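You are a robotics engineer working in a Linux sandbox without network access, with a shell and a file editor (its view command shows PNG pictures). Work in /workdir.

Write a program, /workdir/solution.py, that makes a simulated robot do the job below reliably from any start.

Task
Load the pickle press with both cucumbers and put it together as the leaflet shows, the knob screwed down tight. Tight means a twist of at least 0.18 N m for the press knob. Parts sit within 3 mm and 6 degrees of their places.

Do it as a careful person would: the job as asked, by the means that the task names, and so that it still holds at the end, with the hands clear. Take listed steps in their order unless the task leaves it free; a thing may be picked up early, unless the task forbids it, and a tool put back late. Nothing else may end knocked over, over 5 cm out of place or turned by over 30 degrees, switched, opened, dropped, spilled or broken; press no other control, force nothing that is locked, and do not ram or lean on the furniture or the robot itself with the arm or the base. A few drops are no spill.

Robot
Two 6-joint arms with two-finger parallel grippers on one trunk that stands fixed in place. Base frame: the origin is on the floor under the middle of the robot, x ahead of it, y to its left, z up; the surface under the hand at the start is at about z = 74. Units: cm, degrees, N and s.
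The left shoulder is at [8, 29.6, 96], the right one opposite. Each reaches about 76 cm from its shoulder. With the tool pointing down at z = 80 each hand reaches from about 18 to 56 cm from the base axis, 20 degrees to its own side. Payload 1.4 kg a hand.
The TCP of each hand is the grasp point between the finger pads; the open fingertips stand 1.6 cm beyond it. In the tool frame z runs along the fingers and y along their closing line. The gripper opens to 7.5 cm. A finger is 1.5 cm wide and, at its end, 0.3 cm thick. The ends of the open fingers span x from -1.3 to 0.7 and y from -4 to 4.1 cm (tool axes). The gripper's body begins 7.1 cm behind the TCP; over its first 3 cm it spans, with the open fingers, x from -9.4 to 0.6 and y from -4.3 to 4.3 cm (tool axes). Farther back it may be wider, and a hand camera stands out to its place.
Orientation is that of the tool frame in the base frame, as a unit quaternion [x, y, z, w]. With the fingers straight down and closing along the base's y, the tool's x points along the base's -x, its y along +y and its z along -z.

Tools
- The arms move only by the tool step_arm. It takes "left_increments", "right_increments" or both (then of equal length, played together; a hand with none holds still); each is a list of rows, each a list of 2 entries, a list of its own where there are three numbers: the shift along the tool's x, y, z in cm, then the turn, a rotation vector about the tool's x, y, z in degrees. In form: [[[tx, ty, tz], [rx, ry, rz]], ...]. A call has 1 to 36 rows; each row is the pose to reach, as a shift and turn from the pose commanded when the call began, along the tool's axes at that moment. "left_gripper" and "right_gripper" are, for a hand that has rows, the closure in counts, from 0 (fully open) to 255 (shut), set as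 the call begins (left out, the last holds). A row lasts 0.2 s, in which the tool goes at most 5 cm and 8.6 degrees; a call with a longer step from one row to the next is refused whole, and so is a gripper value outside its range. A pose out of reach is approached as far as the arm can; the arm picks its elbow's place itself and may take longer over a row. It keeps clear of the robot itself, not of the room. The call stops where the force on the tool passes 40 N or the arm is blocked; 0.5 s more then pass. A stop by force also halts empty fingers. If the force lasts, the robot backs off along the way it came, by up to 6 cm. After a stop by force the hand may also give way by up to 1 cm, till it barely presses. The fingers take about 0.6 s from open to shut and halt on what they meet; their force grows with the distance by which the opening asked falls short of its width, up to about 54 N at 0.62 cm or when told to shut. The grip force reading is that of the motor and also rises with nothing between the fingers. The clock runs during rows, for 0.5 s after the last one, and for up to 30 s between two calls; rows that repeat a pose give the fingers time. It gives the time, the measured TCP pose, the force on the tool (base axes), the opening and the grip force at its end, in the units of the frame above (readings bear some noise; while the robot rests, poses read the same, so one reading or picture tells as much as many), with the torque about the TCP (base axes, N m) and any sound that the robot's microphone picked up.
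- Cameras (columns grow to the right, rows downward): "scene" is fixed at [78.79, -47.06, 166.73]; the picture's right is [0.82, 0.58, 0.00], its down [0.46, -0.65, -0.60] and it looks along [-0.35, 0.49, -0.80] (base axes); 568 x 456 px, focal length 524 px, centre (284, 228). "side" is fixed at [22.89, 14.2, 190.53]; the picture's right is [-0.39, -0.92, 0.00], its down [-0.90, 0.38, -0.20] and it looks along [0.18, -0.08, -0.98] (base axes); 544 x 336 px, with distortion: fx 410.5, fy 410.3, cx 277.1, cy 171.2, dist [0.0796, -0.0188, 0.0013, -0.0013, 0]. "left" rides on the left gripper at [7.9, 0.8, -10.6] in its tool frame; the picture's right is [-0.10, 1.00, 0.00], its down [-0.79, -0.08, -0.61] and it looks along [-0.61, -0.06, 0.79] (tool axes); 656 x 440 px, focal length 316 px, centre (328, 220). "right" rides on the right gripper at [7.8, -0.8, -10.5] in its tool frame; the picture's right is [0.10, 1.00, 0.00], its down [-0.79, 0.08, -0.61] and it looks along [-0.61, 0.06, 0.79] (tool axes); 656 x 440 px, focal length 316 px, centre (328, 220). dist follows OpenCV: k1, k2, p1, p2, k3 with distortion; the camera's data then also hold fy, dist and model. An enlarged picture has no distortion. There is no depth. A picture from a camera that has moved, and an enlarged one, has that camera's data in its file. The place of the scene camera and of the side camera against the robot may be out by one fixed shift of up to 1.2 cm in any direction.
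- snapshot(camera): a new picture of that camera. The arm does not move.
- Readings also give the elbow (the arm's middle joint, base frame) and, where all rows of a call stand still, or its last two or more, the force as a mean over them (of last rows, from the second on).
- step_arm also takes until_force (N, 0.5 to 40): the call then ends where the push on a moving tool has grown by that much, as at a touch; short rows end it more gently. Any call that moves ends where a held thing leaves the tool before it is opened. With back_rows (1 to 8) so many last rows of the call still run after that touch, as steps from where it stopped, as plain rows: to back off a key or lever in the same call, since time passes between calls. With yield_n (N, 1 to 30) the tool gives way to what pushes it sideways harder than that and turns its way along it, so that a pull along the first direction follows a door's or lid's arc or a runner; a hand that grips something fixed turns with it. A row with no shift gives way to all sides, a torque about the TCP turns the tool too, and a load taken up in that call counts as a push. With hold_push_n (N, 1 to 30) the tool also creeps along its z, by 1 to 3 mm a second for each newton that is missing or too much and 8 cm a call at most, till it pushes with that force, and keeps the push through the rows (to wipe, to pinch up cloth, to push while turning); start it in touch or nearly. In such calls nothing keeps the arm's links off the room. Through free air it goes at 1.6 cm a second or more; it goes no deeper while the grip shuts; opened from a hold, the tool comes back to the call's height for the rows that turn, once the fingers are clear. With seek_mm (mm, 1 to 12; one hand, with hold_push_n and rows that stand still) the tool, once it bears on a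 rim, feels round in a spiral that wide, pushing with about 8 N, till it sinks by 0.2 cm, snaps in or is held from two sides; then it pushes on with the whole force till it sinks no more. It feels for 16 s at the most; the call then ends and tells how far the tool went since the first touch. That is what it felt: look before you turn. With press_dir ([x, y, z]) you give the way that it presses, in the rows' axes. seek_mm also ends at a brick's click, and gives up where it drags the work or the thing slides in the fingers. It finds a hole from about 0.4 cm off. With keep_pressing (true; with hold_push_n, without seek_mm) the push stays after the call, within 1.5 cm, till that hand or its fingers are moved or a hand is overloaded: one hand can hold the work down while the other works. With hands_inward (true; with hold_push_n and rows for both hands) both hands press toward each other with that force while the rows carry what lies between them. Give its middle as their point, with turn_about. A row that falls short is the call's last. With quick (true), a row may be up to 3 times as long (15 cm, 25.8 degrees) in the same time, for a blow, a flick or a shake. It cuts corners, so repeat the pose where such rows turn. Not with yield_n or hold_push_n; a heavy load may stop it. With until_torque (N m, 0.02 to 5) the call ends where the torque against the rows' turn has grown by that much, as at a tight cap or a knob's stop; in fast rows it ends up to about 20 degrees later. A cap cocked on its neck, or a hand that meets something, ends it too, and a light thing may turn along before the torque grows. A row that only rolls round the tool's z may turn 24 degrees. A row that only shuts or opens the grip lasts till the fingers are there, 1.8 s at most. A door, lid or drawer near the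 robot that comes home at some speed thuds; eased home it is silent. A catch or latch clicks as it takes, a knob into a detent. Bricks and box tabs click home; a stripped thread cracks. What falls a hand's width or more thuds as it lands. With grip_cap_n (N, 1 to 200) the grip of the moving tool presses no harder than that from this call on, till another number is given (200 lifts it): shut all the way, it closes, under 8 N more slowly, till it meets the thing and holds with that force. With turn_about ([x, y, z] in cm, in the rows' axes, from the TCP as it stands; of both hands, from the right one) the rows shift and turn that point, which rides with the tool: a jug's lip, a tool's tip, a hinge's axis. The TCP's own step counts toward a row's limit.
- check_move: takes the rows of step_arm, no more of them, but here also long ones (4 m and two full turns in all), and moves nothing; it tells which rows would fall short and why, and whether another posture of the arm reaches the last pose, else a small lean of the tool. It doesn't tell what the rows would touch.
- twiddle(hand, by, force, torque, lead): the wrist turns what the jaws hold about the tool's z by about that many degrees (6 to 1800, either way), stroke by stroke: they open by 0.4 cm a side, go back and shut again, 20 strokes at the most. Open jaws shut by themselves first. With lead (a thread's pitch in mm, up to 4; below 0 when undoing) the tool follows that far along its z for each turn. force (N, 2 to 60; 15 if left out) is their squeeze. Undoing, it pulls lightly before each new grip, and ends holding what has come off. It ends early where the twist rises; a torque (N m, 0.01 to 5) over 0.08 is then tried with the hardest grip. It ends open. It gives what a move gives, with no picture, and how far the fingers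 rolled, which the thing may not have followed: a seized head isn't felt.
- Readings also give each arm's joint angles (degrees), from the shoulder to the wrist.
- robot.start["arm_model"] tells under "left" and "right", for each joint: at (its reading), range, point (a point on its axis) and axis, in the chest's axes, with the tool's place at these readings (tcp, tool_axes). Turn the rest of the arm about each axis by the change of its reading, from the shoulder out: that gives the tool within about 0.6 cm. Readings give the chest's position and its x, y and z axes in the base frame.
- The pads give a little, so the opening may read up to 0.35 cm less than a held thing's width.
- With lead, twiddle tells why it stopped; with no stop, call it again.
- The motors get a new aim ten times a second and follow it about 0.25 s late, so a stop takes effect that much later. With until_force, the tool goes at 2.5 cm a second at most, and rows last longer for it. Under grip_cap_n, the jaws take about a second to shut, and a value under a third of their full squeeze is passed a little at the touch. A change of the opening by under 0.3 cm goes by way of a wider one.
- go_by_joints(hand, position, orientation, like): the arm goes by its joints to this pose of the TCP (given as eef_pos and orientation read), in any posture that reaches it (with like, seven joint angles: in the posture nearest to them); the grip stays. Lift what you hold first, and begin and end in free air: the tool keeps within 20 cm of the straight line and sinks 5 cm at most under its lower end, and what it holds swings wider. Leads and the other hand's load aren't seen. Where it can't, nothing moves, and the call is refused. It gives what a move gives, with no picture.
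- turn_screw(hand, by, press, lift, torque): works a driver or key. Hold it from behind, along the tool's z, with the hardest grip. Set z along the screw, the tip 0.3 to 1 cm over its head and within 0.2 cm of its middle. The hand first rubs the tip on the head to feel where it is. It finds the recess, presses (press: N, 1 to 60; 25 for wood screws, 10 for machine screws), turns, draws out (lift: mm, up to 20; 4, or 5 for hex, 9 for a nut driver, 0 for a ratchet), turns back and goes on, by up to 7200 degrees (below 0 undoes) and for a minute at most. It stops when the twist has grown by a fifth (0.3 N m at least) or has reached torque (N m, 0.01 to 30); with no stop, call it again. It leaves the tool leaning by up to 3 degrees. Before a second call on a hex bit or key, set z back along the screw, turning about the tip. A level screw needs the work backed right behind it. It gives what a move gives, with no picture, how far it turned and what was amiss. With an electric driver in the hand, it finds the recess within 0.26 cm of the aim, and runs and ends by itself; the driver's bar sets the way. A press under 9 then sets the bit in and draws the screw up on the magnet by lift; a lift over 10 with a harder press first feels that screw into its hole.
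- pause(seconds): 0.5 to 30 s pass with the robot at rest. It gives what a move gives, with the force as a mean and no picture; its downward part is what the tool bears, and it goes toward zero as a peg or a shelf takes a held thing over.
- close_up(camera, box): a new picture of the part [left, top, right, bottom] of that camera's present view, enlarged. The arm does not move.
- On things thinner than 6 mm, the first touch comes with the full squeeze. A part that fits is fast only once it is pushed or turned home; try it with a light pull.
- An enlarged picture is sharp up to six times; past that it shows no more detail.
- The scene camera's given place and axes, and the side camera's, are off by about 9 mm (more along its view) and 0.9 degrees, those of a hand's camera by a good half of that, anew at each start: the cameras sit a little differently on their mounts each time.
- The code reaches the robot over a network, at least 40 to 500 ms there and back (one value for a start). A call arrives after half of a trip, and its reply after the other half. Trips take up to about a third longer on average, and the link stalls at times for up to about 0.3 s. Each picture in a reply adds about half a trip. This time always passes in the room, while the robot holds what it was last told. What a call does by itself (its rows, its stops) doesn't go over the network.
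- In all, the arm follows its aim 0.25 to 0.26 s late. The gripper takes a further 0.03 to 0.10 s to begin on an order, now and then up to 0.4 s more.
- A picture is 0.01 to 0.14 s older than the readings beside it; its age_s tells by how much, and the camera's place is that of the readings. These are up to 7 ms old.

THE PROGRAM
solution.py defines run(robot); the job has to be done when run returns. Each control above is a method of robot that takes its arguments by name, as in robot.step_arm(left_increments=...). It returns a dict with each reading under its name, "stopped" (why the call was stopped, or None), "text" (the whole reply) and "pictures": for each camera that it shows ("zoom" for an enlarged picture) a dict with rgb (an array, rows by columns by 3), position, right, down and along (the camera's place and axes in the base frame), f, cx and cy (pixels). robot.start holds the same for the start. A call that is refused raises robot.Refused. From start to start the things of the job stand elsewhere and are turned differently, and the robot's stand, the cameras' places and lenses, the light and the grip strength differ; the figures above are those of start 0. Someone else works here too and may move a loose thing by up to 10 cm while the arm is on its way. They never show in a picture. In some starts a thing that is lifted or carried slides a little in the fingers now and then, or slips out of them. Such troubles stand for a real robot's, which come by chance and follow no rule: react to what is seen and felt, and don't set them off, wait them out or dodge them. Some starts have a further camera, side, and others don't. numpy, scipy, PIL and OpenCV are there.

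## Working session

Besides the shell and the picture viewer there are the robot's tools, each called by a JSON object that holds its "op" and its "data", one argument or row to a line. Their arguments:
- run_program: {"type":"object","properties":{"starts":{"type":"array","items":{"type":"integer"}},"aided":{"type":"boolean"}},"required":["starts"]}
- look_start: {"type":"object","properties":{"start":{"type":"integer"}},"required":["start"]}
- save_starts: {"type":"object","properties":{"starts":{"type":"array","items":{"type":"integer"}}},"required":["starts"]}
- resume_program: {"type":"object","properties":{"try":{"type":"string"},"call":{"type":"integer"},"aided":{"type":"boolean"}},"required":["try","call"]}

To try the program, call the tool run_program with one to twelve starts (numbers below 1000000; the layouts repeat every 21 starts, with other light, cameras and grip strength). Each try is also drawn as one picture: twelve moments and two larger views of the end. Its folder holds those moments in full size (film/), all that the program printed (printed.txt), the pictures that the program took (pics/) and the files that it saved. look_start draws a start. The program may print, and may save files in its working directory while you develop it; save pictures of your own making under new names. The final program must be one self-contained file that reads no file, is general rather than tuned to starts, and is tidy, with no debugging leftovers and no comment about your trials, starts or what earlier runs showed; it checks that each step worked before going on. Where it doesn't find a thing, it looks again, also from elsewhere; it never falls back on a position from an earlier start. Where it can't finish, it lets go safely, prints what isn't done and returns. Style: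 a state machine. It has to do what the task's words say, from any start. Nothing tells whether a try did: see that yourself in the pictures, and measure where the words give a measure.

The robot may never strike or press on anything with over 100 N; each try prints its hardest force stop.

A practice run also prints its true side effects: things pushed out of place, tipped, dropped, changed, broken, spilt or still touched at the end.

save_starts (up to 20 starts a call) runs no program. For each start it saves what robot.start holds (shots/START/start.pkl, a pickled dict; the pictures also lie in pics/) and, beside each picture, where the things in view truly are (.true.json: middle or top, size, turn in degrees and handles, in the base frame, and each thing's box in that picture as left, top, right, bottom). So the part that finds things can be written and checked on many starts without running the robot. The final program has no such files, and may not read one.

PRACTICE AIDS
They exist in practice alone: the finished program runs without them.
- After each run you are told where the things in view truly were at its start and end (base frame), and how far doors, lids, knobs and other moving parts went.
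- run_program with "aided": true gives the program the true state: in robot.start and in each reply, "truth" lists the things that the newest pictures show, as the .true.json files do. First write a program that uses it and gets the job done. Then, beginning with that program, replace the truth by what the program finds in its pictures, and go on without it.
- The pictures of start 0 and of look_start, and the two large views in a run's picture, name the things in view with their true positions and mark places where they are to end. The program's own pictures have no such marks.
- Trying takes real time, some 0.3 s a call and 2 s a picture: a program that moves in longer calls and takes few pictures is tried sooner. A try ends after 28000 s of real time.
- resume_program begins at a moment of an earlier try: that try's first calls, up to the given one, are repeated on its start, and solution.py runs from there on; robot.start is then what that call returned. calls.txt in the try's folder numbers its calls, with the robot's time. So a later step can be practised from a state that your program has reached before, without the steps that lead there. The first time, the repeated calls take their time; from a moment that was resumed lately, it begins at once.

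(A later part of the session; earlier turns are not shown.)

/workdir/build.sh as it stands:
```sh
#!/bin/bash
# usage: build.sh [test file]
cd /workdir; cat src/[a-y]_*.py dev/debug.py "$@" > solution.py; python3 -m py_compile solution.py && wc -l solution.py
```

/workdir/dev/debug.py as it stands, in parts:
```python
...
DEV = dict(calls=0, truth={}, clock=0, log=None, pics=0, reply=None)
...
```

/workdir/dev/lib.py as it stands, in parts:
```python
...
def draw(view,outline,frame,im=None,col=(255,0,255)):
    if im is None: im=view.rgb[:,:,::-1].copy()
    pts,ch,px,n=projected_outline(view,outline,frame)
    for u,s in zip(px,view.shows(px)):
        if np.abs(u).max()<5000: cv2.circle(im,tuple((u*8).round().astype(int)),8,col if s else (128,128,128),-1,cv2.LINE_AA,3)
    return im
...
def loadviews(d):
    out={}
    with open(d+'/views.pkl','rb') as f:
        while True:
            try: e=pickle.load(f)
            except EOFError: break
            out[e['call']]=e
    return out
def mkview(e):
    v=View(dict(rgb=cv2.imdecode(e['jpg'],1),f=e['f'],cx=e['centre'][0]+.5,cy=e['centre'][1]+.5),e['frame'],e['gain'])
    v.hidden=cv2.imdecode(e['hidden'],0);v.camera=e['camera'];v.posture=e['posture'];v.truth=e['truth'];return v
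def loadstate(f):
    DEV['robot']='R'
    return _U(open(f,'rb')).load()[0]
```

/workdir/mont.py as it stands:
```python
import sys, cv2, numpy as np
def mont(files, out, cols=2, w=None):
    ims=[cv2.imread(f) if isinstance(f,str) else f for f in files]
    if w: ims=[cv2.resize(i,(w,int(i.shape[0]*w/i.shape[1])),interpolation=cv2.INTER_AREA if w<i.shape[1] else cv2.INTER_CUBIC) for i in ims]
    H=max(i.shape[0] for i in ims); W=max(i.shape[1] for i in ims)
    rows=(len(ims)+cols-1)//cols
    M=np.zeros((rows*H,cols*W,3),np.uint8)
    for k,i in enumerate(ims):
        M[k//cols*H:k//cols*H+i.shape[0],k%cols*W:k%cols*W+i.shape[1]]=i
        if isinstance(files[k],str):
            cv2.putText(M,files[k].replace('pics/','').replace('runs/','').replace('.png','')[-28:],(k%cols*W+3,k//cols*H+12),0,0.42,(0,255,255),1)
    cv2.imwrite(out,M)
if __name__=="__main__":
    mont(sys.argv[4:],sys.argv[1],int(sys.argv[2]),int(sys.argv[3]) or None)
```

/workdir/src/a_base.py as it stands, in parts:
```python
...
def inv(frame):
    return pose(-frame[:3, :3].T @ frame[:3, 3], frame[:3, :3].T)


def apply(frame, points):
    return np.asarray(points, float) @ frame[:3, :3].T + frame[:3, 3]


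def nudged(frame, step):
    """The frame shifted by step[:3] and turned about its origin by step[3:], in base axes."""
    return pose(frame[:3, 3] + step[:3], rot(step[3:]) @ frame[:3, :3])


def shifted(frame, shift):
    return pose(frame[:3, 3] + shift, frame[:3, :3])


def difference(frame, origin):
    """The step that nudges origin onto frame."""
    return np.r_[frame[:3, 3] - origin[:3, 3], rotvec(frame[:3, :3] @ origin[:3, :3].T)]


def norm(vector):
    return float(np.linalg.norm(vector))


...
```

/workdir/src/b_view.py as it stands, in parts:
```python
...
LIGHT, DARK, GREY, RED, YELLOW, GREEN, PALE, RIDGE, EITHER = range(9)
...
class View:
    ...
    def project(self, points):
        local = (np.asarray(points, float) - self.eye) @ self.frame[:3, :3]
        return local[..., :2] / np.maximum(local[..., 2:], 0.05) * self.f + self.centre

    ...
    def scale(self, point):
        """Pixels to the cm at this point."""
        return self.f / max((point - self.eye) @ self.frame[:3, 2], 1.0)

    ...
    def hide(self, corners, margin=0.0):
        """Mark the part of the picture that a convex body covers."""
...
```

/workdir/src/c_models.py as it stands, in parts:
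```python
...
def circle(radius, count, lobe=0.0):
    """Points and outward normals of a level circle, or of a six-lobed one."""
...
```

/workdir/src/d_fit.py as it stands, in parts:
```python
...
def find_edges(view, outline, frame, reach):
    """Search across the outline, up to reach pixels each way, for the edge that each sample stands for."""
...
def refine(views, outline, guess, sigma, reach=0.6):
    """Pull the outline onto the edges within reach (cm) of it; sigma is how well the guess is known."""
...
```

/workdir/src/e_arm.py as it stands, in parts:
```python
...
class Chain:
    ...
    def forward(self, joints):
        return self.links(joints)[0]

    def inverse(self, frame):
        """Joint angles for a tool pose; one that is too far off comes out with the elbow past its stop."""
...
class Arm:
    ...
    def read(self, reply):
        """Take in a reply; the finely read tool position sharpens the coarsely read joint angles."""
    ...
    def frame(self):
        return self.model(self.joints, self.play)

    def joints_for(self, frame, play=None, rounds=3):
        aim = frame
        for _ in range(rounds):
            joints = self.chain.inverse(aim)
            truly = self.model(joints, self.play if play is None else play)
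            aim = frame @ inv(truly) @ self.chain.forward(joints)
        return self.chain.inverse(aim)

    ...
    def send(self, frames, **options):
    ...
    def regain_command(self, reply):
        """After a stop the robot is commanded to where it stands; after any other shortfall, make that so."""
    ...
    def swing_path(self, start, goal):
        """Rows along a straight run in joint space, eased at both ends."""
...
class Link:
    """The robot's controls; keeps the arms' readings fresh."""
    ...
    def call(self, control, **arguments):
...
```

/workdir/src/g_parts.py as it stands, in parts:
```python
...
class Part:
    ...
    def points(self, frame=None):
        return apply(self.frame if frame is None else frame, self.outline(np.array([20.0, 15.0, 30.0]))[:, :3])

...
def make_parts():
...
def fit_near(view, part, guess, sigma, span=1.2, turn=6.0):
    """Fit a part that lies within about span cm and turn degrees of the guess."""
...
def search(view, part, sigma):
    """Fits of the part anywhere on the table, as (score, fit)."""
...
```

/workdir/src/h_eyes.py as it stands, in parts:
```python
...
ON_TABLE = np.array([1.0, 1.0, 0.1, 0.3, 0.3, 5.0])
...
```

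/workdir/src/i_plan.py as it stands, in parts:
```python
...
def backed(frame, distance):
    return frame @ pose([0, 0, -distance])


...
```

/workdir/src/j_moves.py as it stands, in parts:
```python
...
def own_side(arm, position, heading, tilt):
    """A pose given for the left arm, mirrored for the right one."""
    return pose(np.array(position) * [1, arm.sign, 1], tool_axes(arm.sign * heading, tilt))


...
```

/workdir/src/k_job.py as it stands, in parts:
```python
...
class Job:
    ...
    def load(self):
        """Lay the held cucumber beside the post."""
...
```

```bash
cd /workdir && ls runs/023_start3/v0078* runs/023_start4/v0081* runs/023_start7/v0083*; grep -B4 TROUBLE runs/023_start4/notes.txt | cut -c1-150 | tail -32; ./py mont.py tmp/m.png 2 656 runs/023_start3/v0078* runs/023_start4/v0081* runs/023_start7/v0083* runs/023_start7/v0078*
```

```text
runs/023_start3/v0078_025_tub.jpg
runs/023_start4/v0081_028_tub.jpg
runs/023_start7/v0083_029_tub.jpg
83 202s   fit tub [31.87  6.39 74.02] y-83.3 l0.3 m0.58 v0.64 [0.02 0.09 0.02 0.19 0.24 0.13]
83 202s TROUBLE the tub is not where it was
--
113 269s   in hand [ 0.01 -0.05 -0.03 -0.05 -0.31 -0.1 ] truth [([52.0, 39.2, 88.2], -8.0, 11, 86.7), ([34.9, 11.3, 75.7], -82.0, 11, 74.1)]
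113 269s STATE deliver second cucumber left
113 269s STATE load second cucumber left
115 275s   fit tub [30.33 10.35 74.  ] y-83.4 l0.1 m0.48 v0.52 [0.03 0.08 0.09 0.29 0.26 0.8 ]
116 275s TROUBLE the tub is not where it was
--
118 278s   in hand [-0.03  0.    0.04  0.28  0.02 -0.14] truth [([28.2, 10.2, 90.2], -83.0, 1, 88.8), ([34.9, 11.3, 75.7], -82.0, 11, 74.1)]
118 278s STATE deliver second cucumber left
118 278s STATE load second cucumber left
120 281s   fit tub [30.32 10.37 74.02] y-83.5 l0.2 m0.43 v0.52 [0.04 0.09 0.09 0.29 0.27 0.82]
121 281s TROUBLE the tub is not where it was
--
123 285s   in hand [-0.02 -0.01  0.04  0.12  0.   -0.01] truth [([28.2, 10.2, 90.1], -83.0, 1, 88.8), ([34.9, 11.3, 75.7], -82.0, 11, 74.1)]
123 285s STATE deliver second cucumber left
123 285s STATE load second cucumber left
125 287s   fit tub [30.36  9.7  74.02] y-75.9 l0.2 m0.36 v0.54 [0.03 0.12 0.09 0.29 0.25 0.54]
126 287s TROUBLE the tub is not where it was
--
173 394s STATE mount plate left
175 400s   fit held plate [31.1  10.7  87.16] y-82.8 l0.1 m0.76 v0.75 [0.01 0.01 0.01 0.1  0.15 0.07]
175 400s   in hand [-0.05 -0.01  0.02 -0.13 -0.08  0.07] truth [([31.1, 10.6, 88.6], -82.0, 0, 87.1)]
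177 407s   fit tub [31.74 10.3  74.14] y-83.6 l0.4 m0.45 v0.79 [0.05 0.03 0.04 0.13 0.21 0.17]
178 407s TROUBLE the tub is not where it was
--
180 411s STATE mount plate left
182 413s   fit held plate [31.11 10.77 86.96] y-82.7 l0.4 m0.75 v0.75 [0.01 0.01 0.01 0.1  0.16 0.07]
182 413s   in hand [-0.03  0.02  0.01 -0.02  0.03  0.04] truth [([31.0, 10.6, 88.4], -82.0, 1, 86.9)]
184 416s   fit tub [31.86 10.29 74.11] y-83.9 l0.5 m0.48 v0.78 [0.04 0.03 0.04 0.12 0.19 0.16]
185 416s TROUBLE the tub is not where it was
```

View /workdir/tmp/m.png

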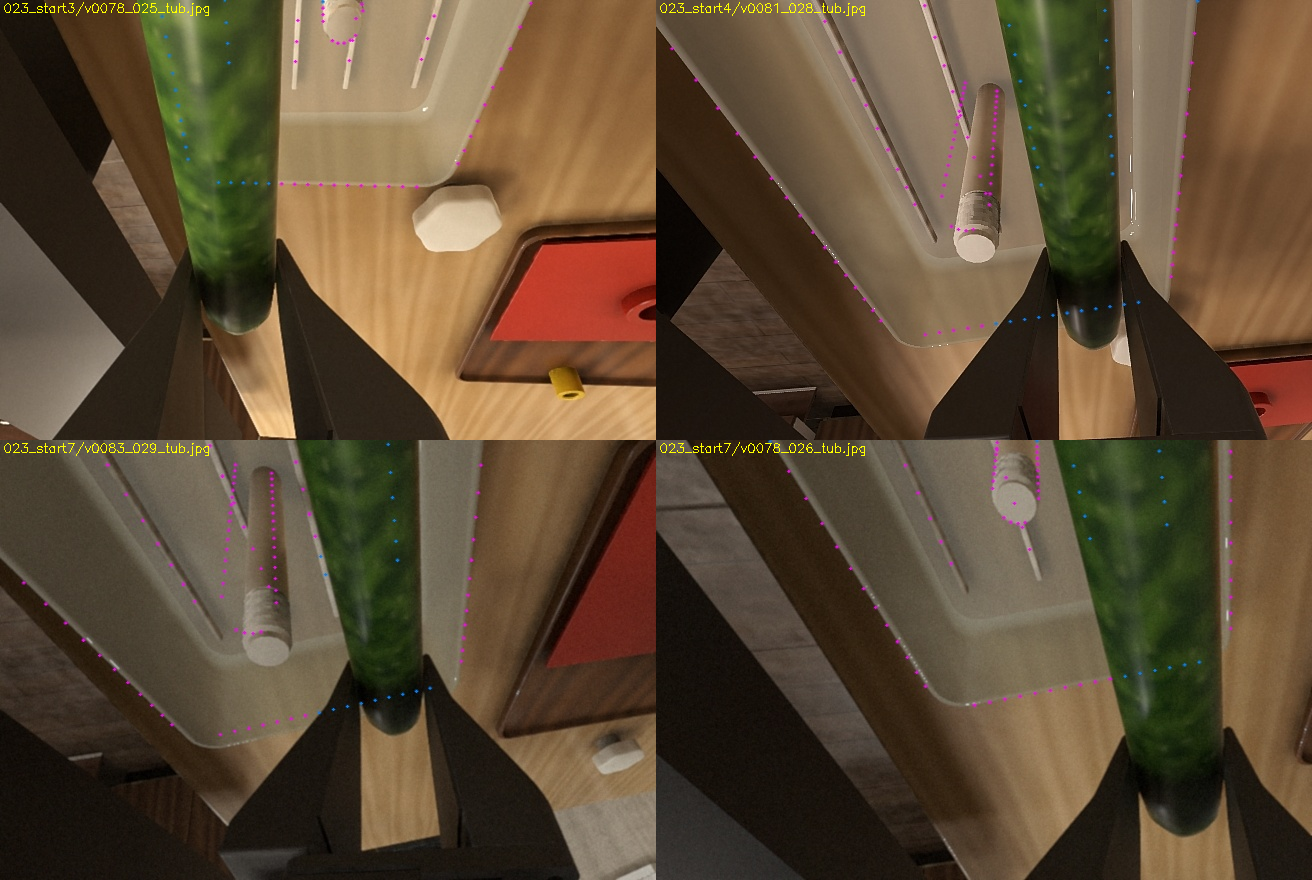

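```bash
cd /workdir && cat dev/lib.py; ./py mont.py tmp/m.png 2 656 runs/023_start4/v0115* runs/023_start4/v0177* runs/023_start4/v0184* runs/023_start6/v0113*; grep -E "CHECK|errors|sight tub" runs/023_start4/notes.txt | cut -c1-230
```

```text
import glob as _g
for _f in sorted(_g.glob('/workdir/src/[a-y]_*.py')): exec(compile(open(_f).read(),_f,'exec'))
import pickle,glob,json,time,sys
from mont import mont
np.set_printoptions(suppress=True,linewidth=200)
from an0 import loadrun,img,camT,rpose,rq,Kin
def draw(view,outline,frame,im=None,col=(255,0,255)):
    if im is None: im=view.rgb[:,:,::-1].copy()
    pts,ch,px,n=projected_outline(view,outline,frame)
    for u,s in zip(px,view.shows(px)):
        if np.abs(u).max()<5000: cv2.circle(im,tuple((u*8).round().astype(int)),8,col if s else (128,128,128),-1,cv2.LINE_AA,3)
    return im
def tpose(t):
    n=t['name'].split()[-1]
    return pose(t['centre'] if n=='cucumber' else t['centre'][:2]+[t['foot_top_z'][0]],rot_z(t['yaw']))
exec(open('/workdir/dev/debug.py').read())
def note(*a): print(*a)
def note_fit(*a): pass
def note_view(*a): pass
def loadviews(d):
    out={}
    with open(d+'/views.pkl','rb') as f:
        while True:
            try: e=pickle.load(f)
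            except EOFError: break
            out[e['call']]=e
    return out
def mkview(e):
    v=View(dict(rgb=cv2.imdecode(e['jpg'],1),f=e['f'],cx=e['centre'][0]+.5,cy=e['centre'][1]+.5),e['frame'],e['gain'])
    v.hidden=cv2.imdecode(e['hidden'],0);v.camera=e['camera'];v.posture=e['posture'];v.truth=e['truth'];return v
def loadstate(f):
    DEV['robot']='R'
    return _U(open(f,'rb')).load()[0]
31 84s   sight tub [55.25  1.38 74.01] y-83.3 l0.0 truth [([55.5, 1.5, 79.0], -83.0, 0, 74.0)]
33 87s   sight tub [55.24  1.33 74.01] y-83.3 l0.0 truth [([55.5, 1.5, 79.0], -83.0, 0, 74.0)]
49 124s   sight tub [31.11 10.47 74.02] y-83.4 l0.0 truth [([31.2, 10.5, 79.0], -83.0, 0, 74.0)]
51 128s   sight tub [31.2  10.5  74.01] y-83.3 l0.0 truth [([31.2, 10.5, 79.0], -83.0, 0, 74.0)]
53 133s   sight tub [30.99 10.88 73.97] y-83.9 l0.0 truth [([31.2, 10.5, 79.0], -83.0, 0, 74.0)]
55 138s   sight tub [31.09 10.58 73.99] y-83.4 l0.0 truth [([31.2, 10.5, 79.0], -83.0, 0, 74.0)]
58 151s   sight tub [31.19 10.55 74.04] y-83.3 l0.0 truth [([31.2, 10.5, 79.0], -83.0, 0, 74.0)]
60 155s   sight tub [31.23 10.57 74.01] y-83.4 l0.0 truth [([31.2, 10.5, 79.0], -83.0, 0, 74.0)]
62 160s   sight tub [31.23 10.58 73.99] y-83.3 l0.0 truth [([31.2, 10.5, 79.0], -83.0, 0, 74.0)]
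64 165s   sight tub [31.24 10.52 74.03] y-83.4 l0.0 truth [([31.2, 10.5, 79.0], -83.0, 0, 74.0)]
64 165s errors [ 0.33  0.19 -0.01 -2.25  0.46 -2.39  0.    0.04  0.06  0.23  0.   -0.   -0.13 -0.01  0.01 -0.02 -0.08 -0.04 -0.54 -0.13 -0.    0.09 -0.84 -0.    0.01  0.   -0.01 -0.08  0.01  0.06] [-0.23 -0.12  0.73  0.84  0.63  0
78 198s   sight tub [31.24 10.57 74.06] y-83.4 l0.0 truth [([31.2, 10.5, 79.0], -83.0, 0, 74.0)]
89 215s   sight tub [31.26 10.51 73.97] y-83.3 l0.0 truth [([31.2, 10.5, 79.0], -83.0, 0, 74.0)]
92 219s   sight tub [31.23 10.55 74.01] y-83.3 l0.0 truth [([31.2, 10.5, 79.0], -83.0, 0, 74.0)]
100 239s   sight tub [31.15 10.62 74.01] y-83.3 l0.0 truth [([31.2, 10.5, 79.0], -83.0, 0, 74.0)]
101 239s   CHECK first cucumber [-0.29  3.84  1.4 ] y0.7 l0.0 ['[-26.15  24.97   1.7 ] y75.0 l0.0 t11', '[-0.34  3.77  1.7 ] y1.0 l0.0 t11']
149 342s   sight tub [31.17 10.52 74.05] y-83.3 l0.0 truth [([31.2, 10.5, 79.0], -83.0, 0, 74.0)]
152 346s   sight tub [31.23 10.54 73.97] y-83.3 l0.0 truth [([31.2, 10.5, 79.0], -83.0, 0, 74.0)]
160 366s   sight tub [31.18 10.65 74.02] y-83.3 l0.0 truth [([31.2, 10.5, 79.0], -83.0, 0, 74.0)]
161 366s   CHECK second cucumber [-0.17 -3.33  1.65] y0.2 l0.0 ['[-0.2 -3.3  1.7] y0.0 l0.0 t8', '[-0.34  3.77  1.7 ] y1.0 l0.0 t11']
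```

View /workdir/tmp/m.png

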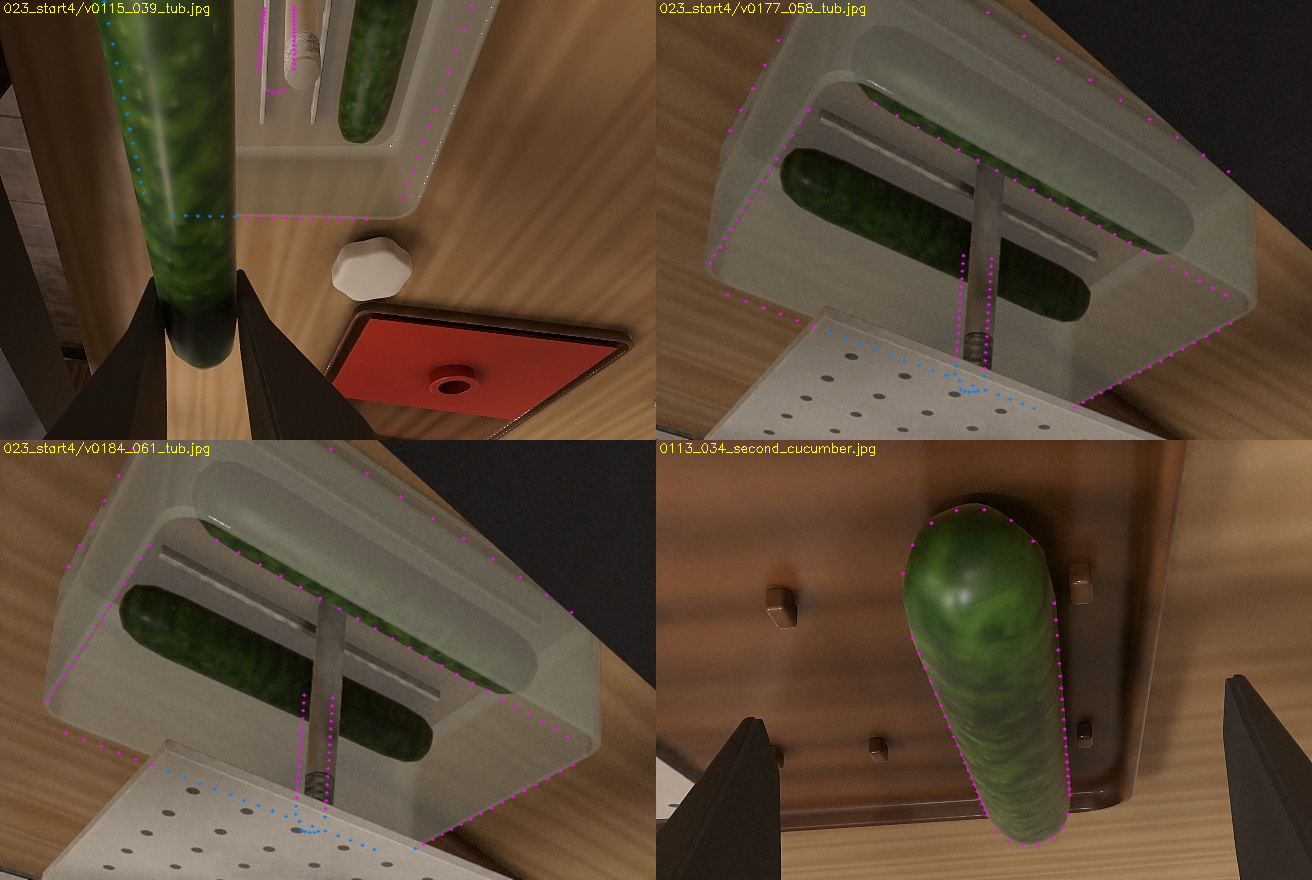

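```bash
cd /workdir && grep -E "sight tub|errors|grasp miss" runs/023_start6/notes.txt | cut -c1-420; cat > dev/g1.py <<'E'
exec(open('/workdir/dev/lib.py').read())
for f in sorted(glob.glob('runs/023_start6/s*_grasp.pkl'))+sorted(glob.glob('runs/023_start6/s*_recover.pkl')):
    j=loadstate(f); a=j.arm
    tool=j.part.frame@inv(j.held)
    print(f[-18:],'fr',a.friction.round(2),'dr',a.droop.round(2),'hd',a.heading)
    print('    goal',a.joints_for(tool).round(1),'goal-now',(a.joints_for(tool)-a.joints).round(2),'halt',(a.joints_for(tool)-a.joints_for(backed(tool,1.2))).round(2))
E
./py dev/g1.py
```

```text
34 68s   sight tub [44.39 19.78 74.  ] y4.6 l0.0 truth [([45.0, 20.3, 79.0], 4.0, 0, 74.0)]
36 71s   sight tub [44.53 19.42 73.98] y4.5 l0.0 truth [([45.0, 20.3, 79.0], 4.0, 0, 74.0)]
38 74s   sight tub [44.16 19.58 73.95] y4.1 l0.0 truth [([45.0, 20.3, 79.0], 4.0, 0, 74.0)]
40 78s   sight tub [44.32 19.75 74.03] y4.3 l0.0 truth [([45.0, 20.3, 79.0], 4.0, 0, 74.0)]
43 89s   sight tub [43.54 20.09 74.03] y4.4 l0.0 truth [([45.0, 20.3, 79.0], 4.0, 0, 74.0)]
45 93s   sight tub [43.61 20.05 74.08] y4.5 l0.0 truth [([45.0, 20.3, 79.0], 4.0, 0, 74.0)]
47 96s   sight tub [43.56 20.15 74.05] y4.3 l0.0 truth [([45.0, 20.3, 79.0], 4.0, 0, 74.0)]
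49 101s   sight tub [43.64 20.18 73.98] y4.4 l0.0 truth [([45.0, 20.3, 79.0], 4.0, 0, 74.0)]
49 101s errors [ 0.06  0.5   0.33  2.88  0.71 -0.38  0.    0.04  0.08  0.2   0.   -0.   -0.15 -0.03  0.01 -0.03 -0.09 -0.03  0.16 -0.34 -0.    0.19 -0.96 -0.   -0.01 -0.    0.    0.09  0.06  0.01] [ 0.23 -0.2  -0.    0.38  1.76  0.9   0.    0.04  0.02  0.15 -0.02 -0.   -0.2   0.02 -0.02 -0.01 -0.05 -0.04 -0.16  0.34 -0.79  0.04 -0.68  0.   -0.13 -0.05  0.09  0.15 -0.15  0.07]
57 114s   grasp miss [-0.23 -0.25 -0.2 ]
90 181s   grasp miss [-0.   -0.02 -0.17]
96 192s   sight tub [43.67 20.12 74.14] y4.5 l0.0 truth [([45.0, 20.3, 79.0], 4.0, 0, 74.0)]
99 195s   sight tub [43.51 20.15 74.05] y4.4 l0.0 truth [([45.0, 20.3, 79.0], 4.0, 0, 74.0)]
107 210s   sight tub [43.58 19.91 74.15] y4.5 l0.0 truth [([45.0, 20.1, 79.0], 4.0, 0, 74.0)]
116 229s   grasp miss [0.41 0.46 0.44]
146 293s   grasp miss [0.59 0.65 0.71]
176 354s   grasp miss [0.73 0.7  0.69]
206 416s   grasp miss [0.77 0.82 0.82]
236 477s   grasp miss [0.67 0.65 0.71]
t6/s0054_grasp.pkl fr [0.31 1.09 0.88 0.65 0.53 0.45] dr [ 0.05 -0.16  0.09 -0.24  0.04 -0.11] hd [ 1.  1.  1. -1.  1.  1.]
    goal [-24.5  61.   60.1  50.5  87.4 -25.8] goal-now [ 0.25  2.41  3.14 -5.41  0.05  0.14] halt [ 0.05  1.32  0.26 -1.58  0.    0.05]
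t6/s0087_grasp.pkl fr [0.39 0.96 0.97 0.92 0.62 0.49] dr [ 0.01  0.39 -0.85  1.16 -0.06  0.05] hd [ 1.  1.  1. -1.  1.  1.]
    goal [-24.9  62.   58.1  51.5  87.4 -26.2] goal-now [ 0.13  2.72  3.24 -4.15  0.15  0.13] halt [ 0.05  1.31  0.26 -1.57  0.    0.05]
t6/s0113_grasp.pkl fr [0.36 0.89 1.28 0.68 0.65 0.58] dr [ 0.14 -0.17 -0.82  1.64 -0.01 -0.07] hd [-1.  1.  1. -1.  1. -1.]
    goal [-41.7  38.5 107.6   3.2  66.5 -37.9] goal-now [ 2.21  5.31 -2.04 -3.98  1.58  1.76] halt [ 0.67  2.22 -1.05 -1.43  0.29  0.66]
t6/s0143_grasp.pkl fr [0.2  0.44 1.35 0.73 0.76 0.69] dr [ 0.04  0.19 -1.25  2.05  0.01  0.03] hd [-1.  1.  1. -1.  1. -1.]
    goal [-41.6  38.4 107.6   3.3  66.4 -37.9] goal-now [ 2.24  5.13 -1.71 -3.46  1.16  1.77] halt [ 0.68  2.21 -1.04 -1.43  0.29  0.66]
t6/s0173_grasp.pkl fr [0.14 0.28 1.39 0.65 0.83 0.72] dr [-0.08  0.4  -1.41  1.98 -0.05  0.03] hd [-1.  1.  1. -1.  1. -1.]
    goal [-41.4  38.7 107.4   3.2  66.5 -37.8] goal-now [ 2.61  5.56 -1.85 -4.14  1.2   1.9 ] halt [ 0.67  2.22 -1.06 -1.42  0.29  0.66]
t6/s0203_grasp.pkl fr [0.12 0.3  1.4  0.69 0.84 0.69] dr [-0.05  0.43 -1.6   2.04 -0.09 -0.08] hd [-1.  1.  1. -1.  1. -1.]
    goal [-41.7  38.3 107.6   3.5  66.3 -38.2] goal-now [ 2.36  5.11 -1.31 -3.83  1.11  1.53] halt [ 0.68  2.21 -1.03 -1.45  0.3   0.67]
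t6/s0233_grasp.pkl fr [0.1  0.34 1.4  0.71 0.85 0.74] dr [-0.02  0.47 -1.54  2.   -0.11 -0.08] hd [-1.  1.  1. -1.  1. -1.]
    goal [-41.6  38.5 107.3   3.7  66.2 -38.4] goal-now [ 2.4   5.2  -1.24 -4.29  1.    1.69] halt [ 0.68  2.2  -1.03 -1.44  0.29  0.67]
/s0060_recover.pkl fr [0.31 1.09 0.88 0.65 0.53 0.45] dr [ 0.05 -0.16  0.09 -0.24  0.04 -0.11] hd [0. 0. 0. 0. 0. 0.]
    goal [-24.5  61.1  60.4  50.3  87.9 -25.8] goal-now [ -0.04   4.68  12.72 -17.88   0.43  -0.04] halt [ 0.03  1.33  0.25 -1.58  0.    0.03]
/s0116_recover.pkl fr [0.36 0.89 1.28 0.68 0.65 0.58] dr [ 0.14 -0.17 -0.82  1.64 -0.01 -0.07] hd [ 1.  1. -1. -1.  1.  1.]
    goal [-41.5  38.5 107.6   3.2  66.5 -37.8] goal-now [ 0.12 -0.03  1.1  -0.39  0.11  0.11] halt [ 0.67  2.22 -1.05 -1.43  0.29  0.66]
/s0146_recover.pkl fr [0.2  0.44 1.35 0.73 0.76 0.69] dr [ 0.04  0.19 -1.25  2.05  0.01  0.03] hd [ 1.  1. -1. -1.  1.  1.]
    goal [-41.5  38.4 107.7   3.3  66.5 -37.9] goal-now [ 0.07  0.2   1.35 -0.36 -0.1   0.12] halt [ 0.68  2.21 -1.04 -1.43  0.29  0.66]
/s0176_recover.pkl fr [0.14 0.28 1.39 0.65 0.83 0.72] dr [-0.08  0.4  -1.41  1.98 -0.05  0.03] hd [ 1.  1. -1. -1.  1.  1.]
    goal [-41.3  38.7 107.4   3.2  66.6 -37.7] goal-now [ 0.12  0.05  1.35  0.17  0.17 -0.11] halt [ 0.67  2.22 -1.06 -1.42  0.29  0.66]
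/s0206_recover.pkl fr [0.12 0.3  1.4  0.69 0.84 0.69] dr [-0.05  0.43 -1.6   2.04 -0.09 -0.08] hd [ 1.  1. -1. -1.  1.  1.]
    goal [-41.6  38.3 107.6   3.5  66.3 -38.2] goal-now [ 0.06  0.01  1.98 -0.67 -0.17  0.02] halt [ 0.68  2.21 -1.03 -1.45  0.3   0.67]
```

```bash
cd /workdir && grep -l go_by_joints runs/*/calls.txt; for d in runs/00[1-4]*; do ls $d | head -8 | tr '\n' ' '; echo; done; grep -h -i -E "command" runs/00*/printed.txt runs/00*/notes.txt 2>/dev/null | cut -c1-300 | sort | uniq -c | sort -rn | head -12; cat dev/e3.py
```

```text
runs/005_start0/calls.txt
runs/007_start1/calls.txt
runs/013_start0/calls.txt
calls.txt film film.png pics printed.txt solution.py 
calls.txt film film.png log.pkl pics printed.txt solution.py 
calls.txt film film.png log.pkl pics printed.txt solution.py start.pkl 
calls.txt film film.png log.pkl pics printed.txt solution.py start.pkl 
calls.txt film film.png log.pkl pics printed.txt solution.py start.pkl 
calls.txt film film.png log.pkl pics printed.txt solution.py start.pkl 
calls.txt film film.png log.pkl pics printed.txt solution.py start.pkl 
calls.txt film film.png log.pkl pics printed.txt solution.py start.pkl 
      1 40 84s STOP stopped in row 7 (left hand): the held thing left the tool; the commanded pose is now the measured one []
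def run(robot):
    g=Rig(robot);h='left';kin=g.kin[h]
    T=aim(h,[48,30,90],15);g.move(h,T,hold=3)
    q=kin.ik(T)[0]
    def fine():
        q=rq(g.r,h);F,A,P=kin.fk(q,True);J=np.radians(np.cross(A,F[:3,3]-P)).T
        return rpose(g.r,h)[:3,3],J
    for j,b,st in[(0,.3,.04),(1,1.1,.06),(2,.7,.06),(3,.6,.06),(4,.5,.08)]:
        for sg in(1,-1):
            q[j]+=sg*2.5;g.move(h,kin.fk(q),hold=2);p0,J=fine();out=[];s0=q[j]-rq(g.r,h)[j]
            for k in range(16):
                q[j]+=sg*st;g.move(h,kin.fk(q),hold=2);p=fine()[0]
                out.append((p-p0)@J[:,j]/(J[:,j]@J[:,j])*sg);p0=p
            print(j,sg,round(s0,2),round(q[j]-rq(g.r,h)[j],2),np.round(np.array(out)*100).astype(int))
    W=rpose(g.r,h)
    r=g.call('go_by_joints',hand=h,position=g.r[h+'_eef_pos'],orientation=g.r[h+'_orientation']);g.cmd[h]=W;g.show(h)
    r=g.call('check_move',left_increments=[[[0,0,-10],[0,0,0]],[[-30,0,0],[0,0,0]]]);print({k:v for k,v in r.items() if k!='truth'})
    r=g.call('check_move',left_increments=[[[0,0,-1],[0,0,0]]]);print({k:v for k,v in r.items() if k!='truth'})
    q=kin.ik(W)[0];rng=np.random.default_rng(0);B=np.array([.5,1.6,1,.9,.7,.7])
    for k in range(8):
        q1=q+rng.normal(size=6)*1.5;C=np.linalg.inv(g.cmd[h]);rows=[]
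        for a in ([1.6,1.6,-1.5,-1.5,1.35,1.35,-1.2,-1.2,1.1,1.1,-1,-1,.9,.9,-.8,-.8,.7,.7,-.6,-.6,0,0] if k%2 else [(-1)**i*(2.6-.1*i) for i in range(22)]+[0,0]):
            Dl=C@kin.fk(q1+a*B*[1,1,-1,1,1,1]);rows.append([list(Dl[:3,3]),list(np.degrees(logr(Dl[:3,:3])))])
        g.cmd[h]=kin.fk(q1);g.call('step_arm',left_increments=rows);g.show(h)
```

```bash
cd /workdir && cat > dev/t6.py <<'E'

def run(robot):
    link = Link(robot); arm = link.arms["left"]
    A = own_side(arm, (32, 26, 96), 0, 0); B = own_side(arm, (46, 52, 92), 20, 35)
    def droop(tag):
        for T in (A, B):
            q = arm.chain.inverse(T); out = []
            for s in (1, -1):
                path = arm.swing_path(arm.joints, q - 3 * s) + [q - s * k for k in (2, 1, .5, 0, 0, 0)]
                arm.send([arm.chain.forward(j) for j in path]); out.append(q - arm.joints)
            print(tag, "droop", np.mean(out, 0).round(2), "fric", ((out[0] - out[1]) / 2).round(2))
    def sync():
        T = arm.chain.forward(arm.joints); j = arm.joints
        r = link.call("go_by_joints", hand="left", position=T[:3, 3].tolist(), orientation=Rotation.from_matrix(T[:3, :3]).as_quat().tolist(), like=DEV["reply"]["left_joint angles"])
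        arm.command = T; print("moved", (arm.joints - j).round(2), r["text"][:150].replace("\n", " | "))
    droop("start"); sync(); droop("sync")
    r = link.call("step_arm", left_increments=[[[0, 0, -k], [0, k, 0]] for k in range(1, 9)], until_force=0.5)
    print(r["stopped"]); arm.regain_command(r); droop("stop"); sync(); droop("sync")
E
./build.sh dev/t6.py
```

```text
1968 solution.py
```

{"op": "run_program", "data": {
  "starts": [6],
  "aided": true
}}

```text
start 6: the program ran to its end; ended at 65 s after 21 calls; force stops 0; side effects: none; picture: runs/024_start6/film.png
truly, at the start (base frame, cm): pickle tub middle [45.0, 20.3, 79.0], turned 4.0 degrees; cucumber middle [48.7, 56.3, 75.7], turned -2.0 degrees; cucumber middle [47.3, 50.6, 75.7], turned -2.0 degrees; press plate middle [47.5, 40.6, 75.8], turned -2.0 degrees; press sleeve middle [27.2, 0.3, 75.4], turned 107.0 degrees; press lid middle [49.5, -0.1, 75.5], turned 0.0 degrees; press knob middle [44.6, -24.6, 75.6], turned -122.0 degrees; cucumber tray middle [47.7, 46.6, 74.6], turned -92.0 degrees
truly, at the end (base frame, cm): pickle tub middle [45.0, 20.3, 79.0], turned 4.0 degrees; cucumber middle [48.7, 56.3, 75.7], turned -2.0 degrees; cucumber middle [47.3, 50.6, 75.7], turned -2.0 degrees; press plate middle [47.5, 40.6, 75.8], turned -2.0 degrees; press sleeve middle [27.2, 0.3, 75.4], turned 107.0 degrees; press lid middle [49.5, -0.1, 75.5], turned 0.0 degrees; press knob middle [44.6, -24.6, 75.6], turned -122.0 degrees; cucumber tray middle [47.7, 46.6, 74.6], turned -92.0 degrees; pickle press leaflet middle [74.5, 17.7, 87.3], turned -94.0 degrees
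start droop [ 0.06 -0.17  0.   -0.13 -0.03 -0.05] fric [0.55 1.04 0.66 0.52 0.6  0.65]
start droop [-0.05 -0.1  -0.2   0.04 -0.05 -0.08] fric [0.48 1.15 0.75 1.   0.66 0.35]
moved [ 0.08  0.06  0.09 -0.03  0.11 -0.  ] clock: 16.1 | left_eef_pos: [45.25, 51.26, 90.23] | left_orientation: [-0.168, 0.947, 0.046, 0.268] | left_wrist_force: [-0.1, 0.3, 0.1] | left_torque: [0.01,
sync droop [-0.08 -0.1  -0.17  0.03 -0.11 -0.21] fric [0.24 0.96 0.71 0.65 0.5  0.4 ]
sync droop [-0.15 -0.18 -0.19  0.06 -0.1   0.07] fric [0.42 1.19 0.74 1.   0.59 0.3 ]
stopped in row 2 (left hand): the force on the tool changed by as much as was asked; the commanded pose now lies on the row's line, as far along as the tool got
stop droop [ 0.12 -0.06 -0.19 -0.03  0.04  0.04] fric [0.43 0.99 0.77 0.59 0.66 0.65]
stop droop [ 0.06 -0.37  0.23 -0.22 -0.15 -0.08] fric [0.4  1.21 0.7  0.85 0.55 0.45]
moved [ 0.07 -0.02  0.13 -0.16  0.01 -0.  ] clock: 49.9 | left_eef_pos: [45.38, 51.46, 90.32] | left_orientation: [-0.17, 0.946, 0.046, 0.271] | left_wrist_force: [-0.6, -0.6, -1.1] | left_torque: [0.04
sync droop [ 0.07 -0.31  0.03 -0.17  0.04 -0.01] fric [0.51 0.92 0.78 0.56 0.65 0.6 ]
sync droop [-0.04  0.06 -0.48 -0.04  0.05  0.07] fric [0.39 1.3  0.59 0.84 0.55 0.4 ]
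```

```bash
cd /workdir && cat > dev/mkset.py <<'E'
# collect tub close-ups with their guess into tmp/tubset.pkl
exec(open('/workdir/dev/lib.py').read())
import os,re
out=[]
for d in sys.argv[1:]:
    if not os.path.exists(d+'/views.pkl'): continue
    V=loadviews(d); S=sorted(glob.glob(d+'/s*.pkl'),key=lambda f:(int(f.split('/s')[-1][:4]),os.path.getmtime(f)))
    for f in sorted(glob.glob(d+'/v*_tub.jpg')):
        if 'held' in f: continue
        c=int(os.path.basename(f)[1:5])
        s=[x for x in S if int(x.split('/s')[-1][:4])<c]
        if not s: continue
        last=int(s[-1].split('/s')[-1][:4]); s=[x for x in s if int(x.split('/s')[-1][:4])==last and not re.search('deliver|choose',x)]
        if not s: continue
        name=s[-1].split('_',2)[-1][:-4]
        if name in('survey','approach'): continue
        try: j=loadstate(s[-1])
        except Exception as e: print(e); continue
        cont=list(j.tub.contents)+([j.part.name] if name=='check' else [])
        e=V[c]; cover=None
        if j.arm is not None and j.arm.holding:
            if e['camera']==j.arm.side: cover=j.part.points(e['frame']@inv(j.arm.mount)@j.held)
            else:
                h=[V[k] for k in V if k<c and V[k]['camera']==j.arm.side][-1]
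                cover=j.part.points(h['frame']@inv(j.arm.mount)@j.held)
        out.append(dict(e=e,tag=f"{d[5:]}:{c}:{name}:{e['camera'][0]}",guess=j.tub.frame,cont=cont,cover=cover))
pickle.dump(out,open('tmp/tubset.pkl','wb')); print(len(out))
E
./py dev/mkset.py runs/023_* runs/015* runs/017* runs/01[89]* runs/020*
cat > dev/tubeval.py <<'E'
exec(open('/workdir/dev/lib.py').read())
S=pickle.load(open('tmp/tubset.pkl','rb'))
parts=make_parts(); tub=parts[0]; P={p.name:p for p in parts}
rng=np.random.default_rng(0); bad=0; tot=0; ms=[]
for s in S:
    if len(sys.argv)>1 and sys.argv[1] not in s['tag']: continue
    v=mkview(s['e']); tub.contents={n:P[n] for n in s['cont']}
    if s['cover'] is not None: v.hide(s['cover'],0.15)
    fits=[fit_near(v,tub,nudged(s['guess'],k*np.r_[rng.uniform(-.8,.8,2),0,0,0,rng.uniform(-3,3)]),ON_TABLE) for k in (0,1,1,1)]
    ref=max(fits+[refine([v],tub.outline,s['guess'],ON_TABLE,0.2)],key=lambda f:f.match)
    errs=[norm(difference(f.frame,ref.frame)[:3]) for f in fits]
    bad+=sum(e>0.2 for e in errs); tot+=4; ms.append(ref.match)
    if max(errs)>0.2 or ref.match<0.7 or ref.in_view<0.36 or norm(difference(ref.frame,s['guess'])[:3])>0.3:
        print(s['tag'],len(s['cont']),f"m{ref.match:.2f} v{ref.in_view:.2f}",difference(ref.frame,s['guess'])[[0,1,2,5]].round(2),np.round(errs,2),[round(f.match,2) for f in fits])
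    cv2.imwrite('tmp/t_'+s['tag'].replace(':','_')+'.jpg',draw(v,tub.outline,ref.frame))
print('bad',bad,'of',tot,'match',np.percentile(ms,[0,10,50]).round(2))
E
time ./py dev/tubeval.py | sed 's/np.float64//g'
```

```text
87
023_start3:78:load:l 0 m0.87 v0.25 [-0.1   0.    0.05 -0.32] [0. 0. 0. 0.] [(0.87), (0.87), (0.87), (0.87)]
023_start3:83:load:l 0 m0.90 v0.19 [-0.13 -0.06  0.04 -0.18] [0. 0. 0. 0.] [(0.9), (0.9), (0.9), (0.9)]
023_start3:88:load:l 0 m0.92 v0.19 [-0.11 -0.05  0.03 -0.22] [0. 0. 0. 0.] [(0.92), (0.92), (0.92), (0.92)]
023_start3:119:load:l 0 m0.58 v0.58 [ 0.1  -0.08 -0.06 -0.02] [0.01 1.45 0.01 1.45] [(0.58), (0.48), (0.58), (0.46)]
023_start3:129:load:l 0 m0.60 v0.57 [ 0.02 -0.02 -0.08 -0.12] [0.   0.61 0.   0.  ] [(0.6), (0.47), (0.6), (0.6)]
023_start3:139:load:l 0 m0.60 v0.58 [ 0.06  0.11 -0.12  0.03] [0.7 0.7 1.3 1.3] [(0.49), (0.49), (0.49), (0.49)]
023_start4:53:study_tub:r 0 m0.76 v0.94 [ 0.02  0.11 -0.03  0.16] [0.   0.   0.   0.57] [(0.76), (0.76), (0.76), (0.63)]
023_start4:58:study_tub:l 0 m0.88 v0.96 [0.12 0.24 0.14 0.06] [0. 0. 0. 0.] [(0.88), (0.88), (0.88), (0.88)]
023_start4:60:study_tub:l 0 m0.83 v0.99 [ 0.25  0.16 -0.06 -0.09] [0. 0. 0. 0.] [(0.83), (0.83), (0.83), (0.83)]
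023_start4:62:study_tub:l 0 m0.83 v0.94 [ 0.19  0.27 -0.11  0.02] [0. 0. 0. 0.] [(0.83), (0.83), (0.83), (0.83)]
023_start4:83:load:l 0 m0.71 v0.59 [ 0.14  0.14 -0.    0.1 ] [1.12 0.   0.   0.  ] [(0.51), (0.71), (0.71), (0.71)]
023_start4:92:load:l 0 m0.75 v0.66 [ 0.07  0.01 -0.03  0.  ] [0.   0.   0.   1.11] [(0.75), (0.75), (0.75), (0.61)]
023_start4:115:load:l 1 m0.72 v0.52 [ 0.   -0.1   0.05 -0.19] [0.84 0.   0.   1.23] [(0.45), (0.72), (0.72), (0.42)]
023_start4:120:load:l 1 m0.70 v0.51 [-0.   -0.11  0.04 -0.09] [0.85 1.24 0.   1.2 ] [(0.43), (0.32), (0.7), (0.42)]
023_start4:125:load:l 1 m0.66 v0.54 [ 0.03 -0.13  0.03 -0.09] [1.07 0.91 0.   1.23] [(0.4), (0.54), (0.66), (0.43)]
023_start4:149:load:l 1 m0.66 v0.55 [ 0.03 -0.12  0.02  0.05] [0. 0. 0. 0.] [(0.66), (0.66), (0.66), (0.66)]
023_start4:152:load:l 1 m0.75 v0.65 [ 0.08 -0.08 -0.05  0.01] [0.   0.31 0.   0.  ] [(0.75), (0.65), (0.75), (0.75)]
023_start4:177:mount:r 2 m0.58 v0.80 [ 0.01 -0.4   0.09 -0.15] [0.62 0.62 0.   0.46] [(0.45), (0.45), (0.58), (0.42)]
023_start4:184:mount:r 2 m0.45 v0.78 [ 0.5  -0.39  0.11 -0.1 ] [0. 0. 0. 0.] [(0.45), (0.45), (0.45), (0.45)]
023_start6:34:study_tub:r 0 m0.84 v0.93 [ 0.29 -0.58 -0.49 -0.06] [0. 0. 0. 0.] [(0.84), (0.84), (0.84), (0.84)]
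023_start6:36:study_tub:r 0 m0.73 v0.92 [ 0.79 -0.82 -0.2  -0.03] [0.   0.   0.17 0.  ] [(0.73), (0.73), (0.44), (0.73)]
023_start6:38:study_tub:r 0 m0.75 v0.98 [ 0.18 -0.86 -0.19 -0.38] [0. 0. 0. 0.] [(0.75), (0.74), (0.74), (0.75)]
023_start6:40:study_tub:r 0 m0.78 v0.91 [ 0.19 -0.48  0.07 -0.51] [0. 0. 0. 0.] [(0.78), (0.78), (0.78), (0.78)]
023_start6:43:study_tub:l 0 m0.86 v0.86 [-0.46 -0.31  0.04 -0.34] [0. 0. 0. 0.] [(0.86), (0.86), (0.86), (0.86)]
023_start6:45:study_tub:l 0 m0.96 v0.96 [-0.37 -0.41  0.05 -0.2 ] [0. 0. 0. 0.] [(0.96), (0.96), (0.96), (0.96)]
023_start6:47:study_tub:l 0 m0.89 v0.95 [-0.46 -0.25 -0.04 -0.42] [0.   0.   0.   2.05] [(0.89), (0.89), (0.89), (0.64)]
023_start6:49:study_tub:l 0 m0.81 v0.93 [-0.31 -0.19 -0.12 -0.27] [0.   0.   0.   1.28] [(0.81), (0.81), (0.81), (0.61)]
023_start6:99:load:l 0 m0.69 v0.56 [-0.35  0.05  0.    0.29] [0. 0. 0. 0.] [(0.69), (0.69), (0.69), (0.69)]
023_start7:53:study_tub:r 0 m0.77 v0.94 [-0.17  0.01 -0.27 -0.39] [0. 0. 0. 0.] [(0.76), (0.76), (0.77), (0.77)]
023_start7:55:study_tub:r 0 m0.81 v0.92 [-0.11  0.14 -0.25 -0.2 ] [0. 0. 0. 0.] [(0.81), (0.81), (0.81), (0.81)]
023_start7:62:study_tub:l 0 m0.69 v0.94 [ 0.01  0.06 -0.19 -0.14] [0.03 0.03 0.03 0.03] [(0.67), (0.67), (0.67), (0.67)]
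023_start7:64:study_tub:l 0 m0.87 v0.83 [-0.12  0.23 -0.12 -0.18] [1.1 0.  0.  0. ] [(0.63), (0.87), (0.87), (0.87)]
023_start7:78:load:l 0 m0.79 v0.39 [-0.08  0.94  0.08 -0.05] [0. 0. 0. 0.] [(0.79), (0.79), (0.79), (0.79)]
023_start7:83:load:l 0 m0.70 v0.57 [ 0.01  0.07 -0.11 -0.05] [0.   1.96 1.15 0.  ] [(0.7), (0.55), (0.54), (0.7)]
023_start7:94:load:l 0 m0.69 v0.39 [-0.05 -0.13 -0.    0.03] [0. 0. 0. 0.] [(0.69), (0.69), (0.69), (0.69)]
023_start7:97:load:l 0 m0.68 v0.57 [-0.07 -0.08 -0.02 -0.06] [0. 0. 0. 0.] [(0.68), (0.68), (0.68), (0.68)]
023_start7:104:load:l 0 m0.87 v0.34 [ 0.06  0.16  0.   -0.01] [0. 0. 0. 0.] [(0.87), (0.87), (0.87), (0.87)]
015_start0:65:load:l 0 m0.82 v0.71 [-0.02 -0.01  0.05  0.02] [0.   2.73 0.   0.  ] [(0.82), (0.62), (0.82), (0.82)]
015_start0:91:load:l 1 m0.72 v0.54 [ 0.09 -0.12  0.02 -0.13] [0.98 0.   0.   0.7 ] [(0.55), (0.72), (0.72), (0.5)]
015_start0:116:mount:r 2 m0.70 v0.69 [-0.09  0.   -0.05  0.19] [0. 0. 0. 0.] [(0.7), (0.69), (0.7), (0.7)]
015_start0:118:mount:r 2 m0.59 v0.69 [-0.09  0.   -0.06  0.11] [0. 0. 0. 0.] [(0.59), (0.59), (0.59), (0.59)]
018_start0:237:mount:l 5 m1.00 v0.34 [-0.04  0.05 -0.04  0.21] [0. 0. 0. 0.] [(1.0), (1.0), (1.0), (1.0)]
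019_start0:234:mount:l 5 m0.59 v0.63 [ 0.02  0.15 -0.02  4.2 ] [0.6 0.  0.  0. ] [(0.57), (0.59), (0.59), (0.59)]
bad 31 of 348 match [0.45 0.67 0.79]
real	0m34.912s
user	0m35.027s
sys	0m0.057s
```

```bash
cd /workdir && cat > dev/tubshow.py <<'E'
exec(open('/workdir/dev/lib.py').read())
S=pickle.load(open('tmp/tubset.pkl','rb'))
parts=make_parts(); tub=parts[0]; P={p.name:p for p in parts}
ims=[]
for s in S:
    if not any(a in s['tag'] for a in sys.argv[1:]): continue
    v=mkview(s['e']); tub.contents={n:P[n] for n in s['cont']}
    if s['cover'] is not None: v.hide(s['cover'],0.15)
    fit=max([refine([v],tub.outline,shifted(s['guess'],[x,y,0]),ON_TABLE,0.2) for x in(-.3,0,.3) for y in (-.3,0,.3)],key=lambda f:f.match)
    print(s['tag'],fit.match,difference(fit.frame,s['guess']).round(2))
    im=draw(v,tub.outline,fit.frame,col=(0,0,255))
    tol=max(1.2,0.05*v.scale(fit.frame[:3,3]))
    p,t,_,w,_=find_edges(v,tub.outline,fit.frame,3*tol); u=v.project(apply(fit.frame,p))
    for a,b,ww in zip(u,t,w):
        if norm(a-b)<tol: cv2.circle(im,tuple((a*8).round().astype(int)),10,(0,255,0),-1,cv2.LINE_AA,3)
    g=np.clip((v.channels[GREY]+1.0)*190,0,255).astype(np.uint8)
    ims.append(np.hstack([im,cv2.cvtColor(g,cv2.COLOR_GRAY2BGR)]))
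cv2.imwrite('tmp/m.png',np.vstack(ims))
E
./py dev/tubshow.py 3:119 4:177 4:125
```

```text
023_start3:119:load:l 0.5833286339596528 [ 0.1  -0.08 -0.06 -0.05  0.13 -0.02]
023_start4:125:load:l 0.6557377049180327 [ 0.03 -0.13  0.03  0.06  0.02 -0.09]
023_start4:177:mount:r 0.5761753419109679 [ 0.01 -0.4   0.09  0.28  0.05 -0.15]
```

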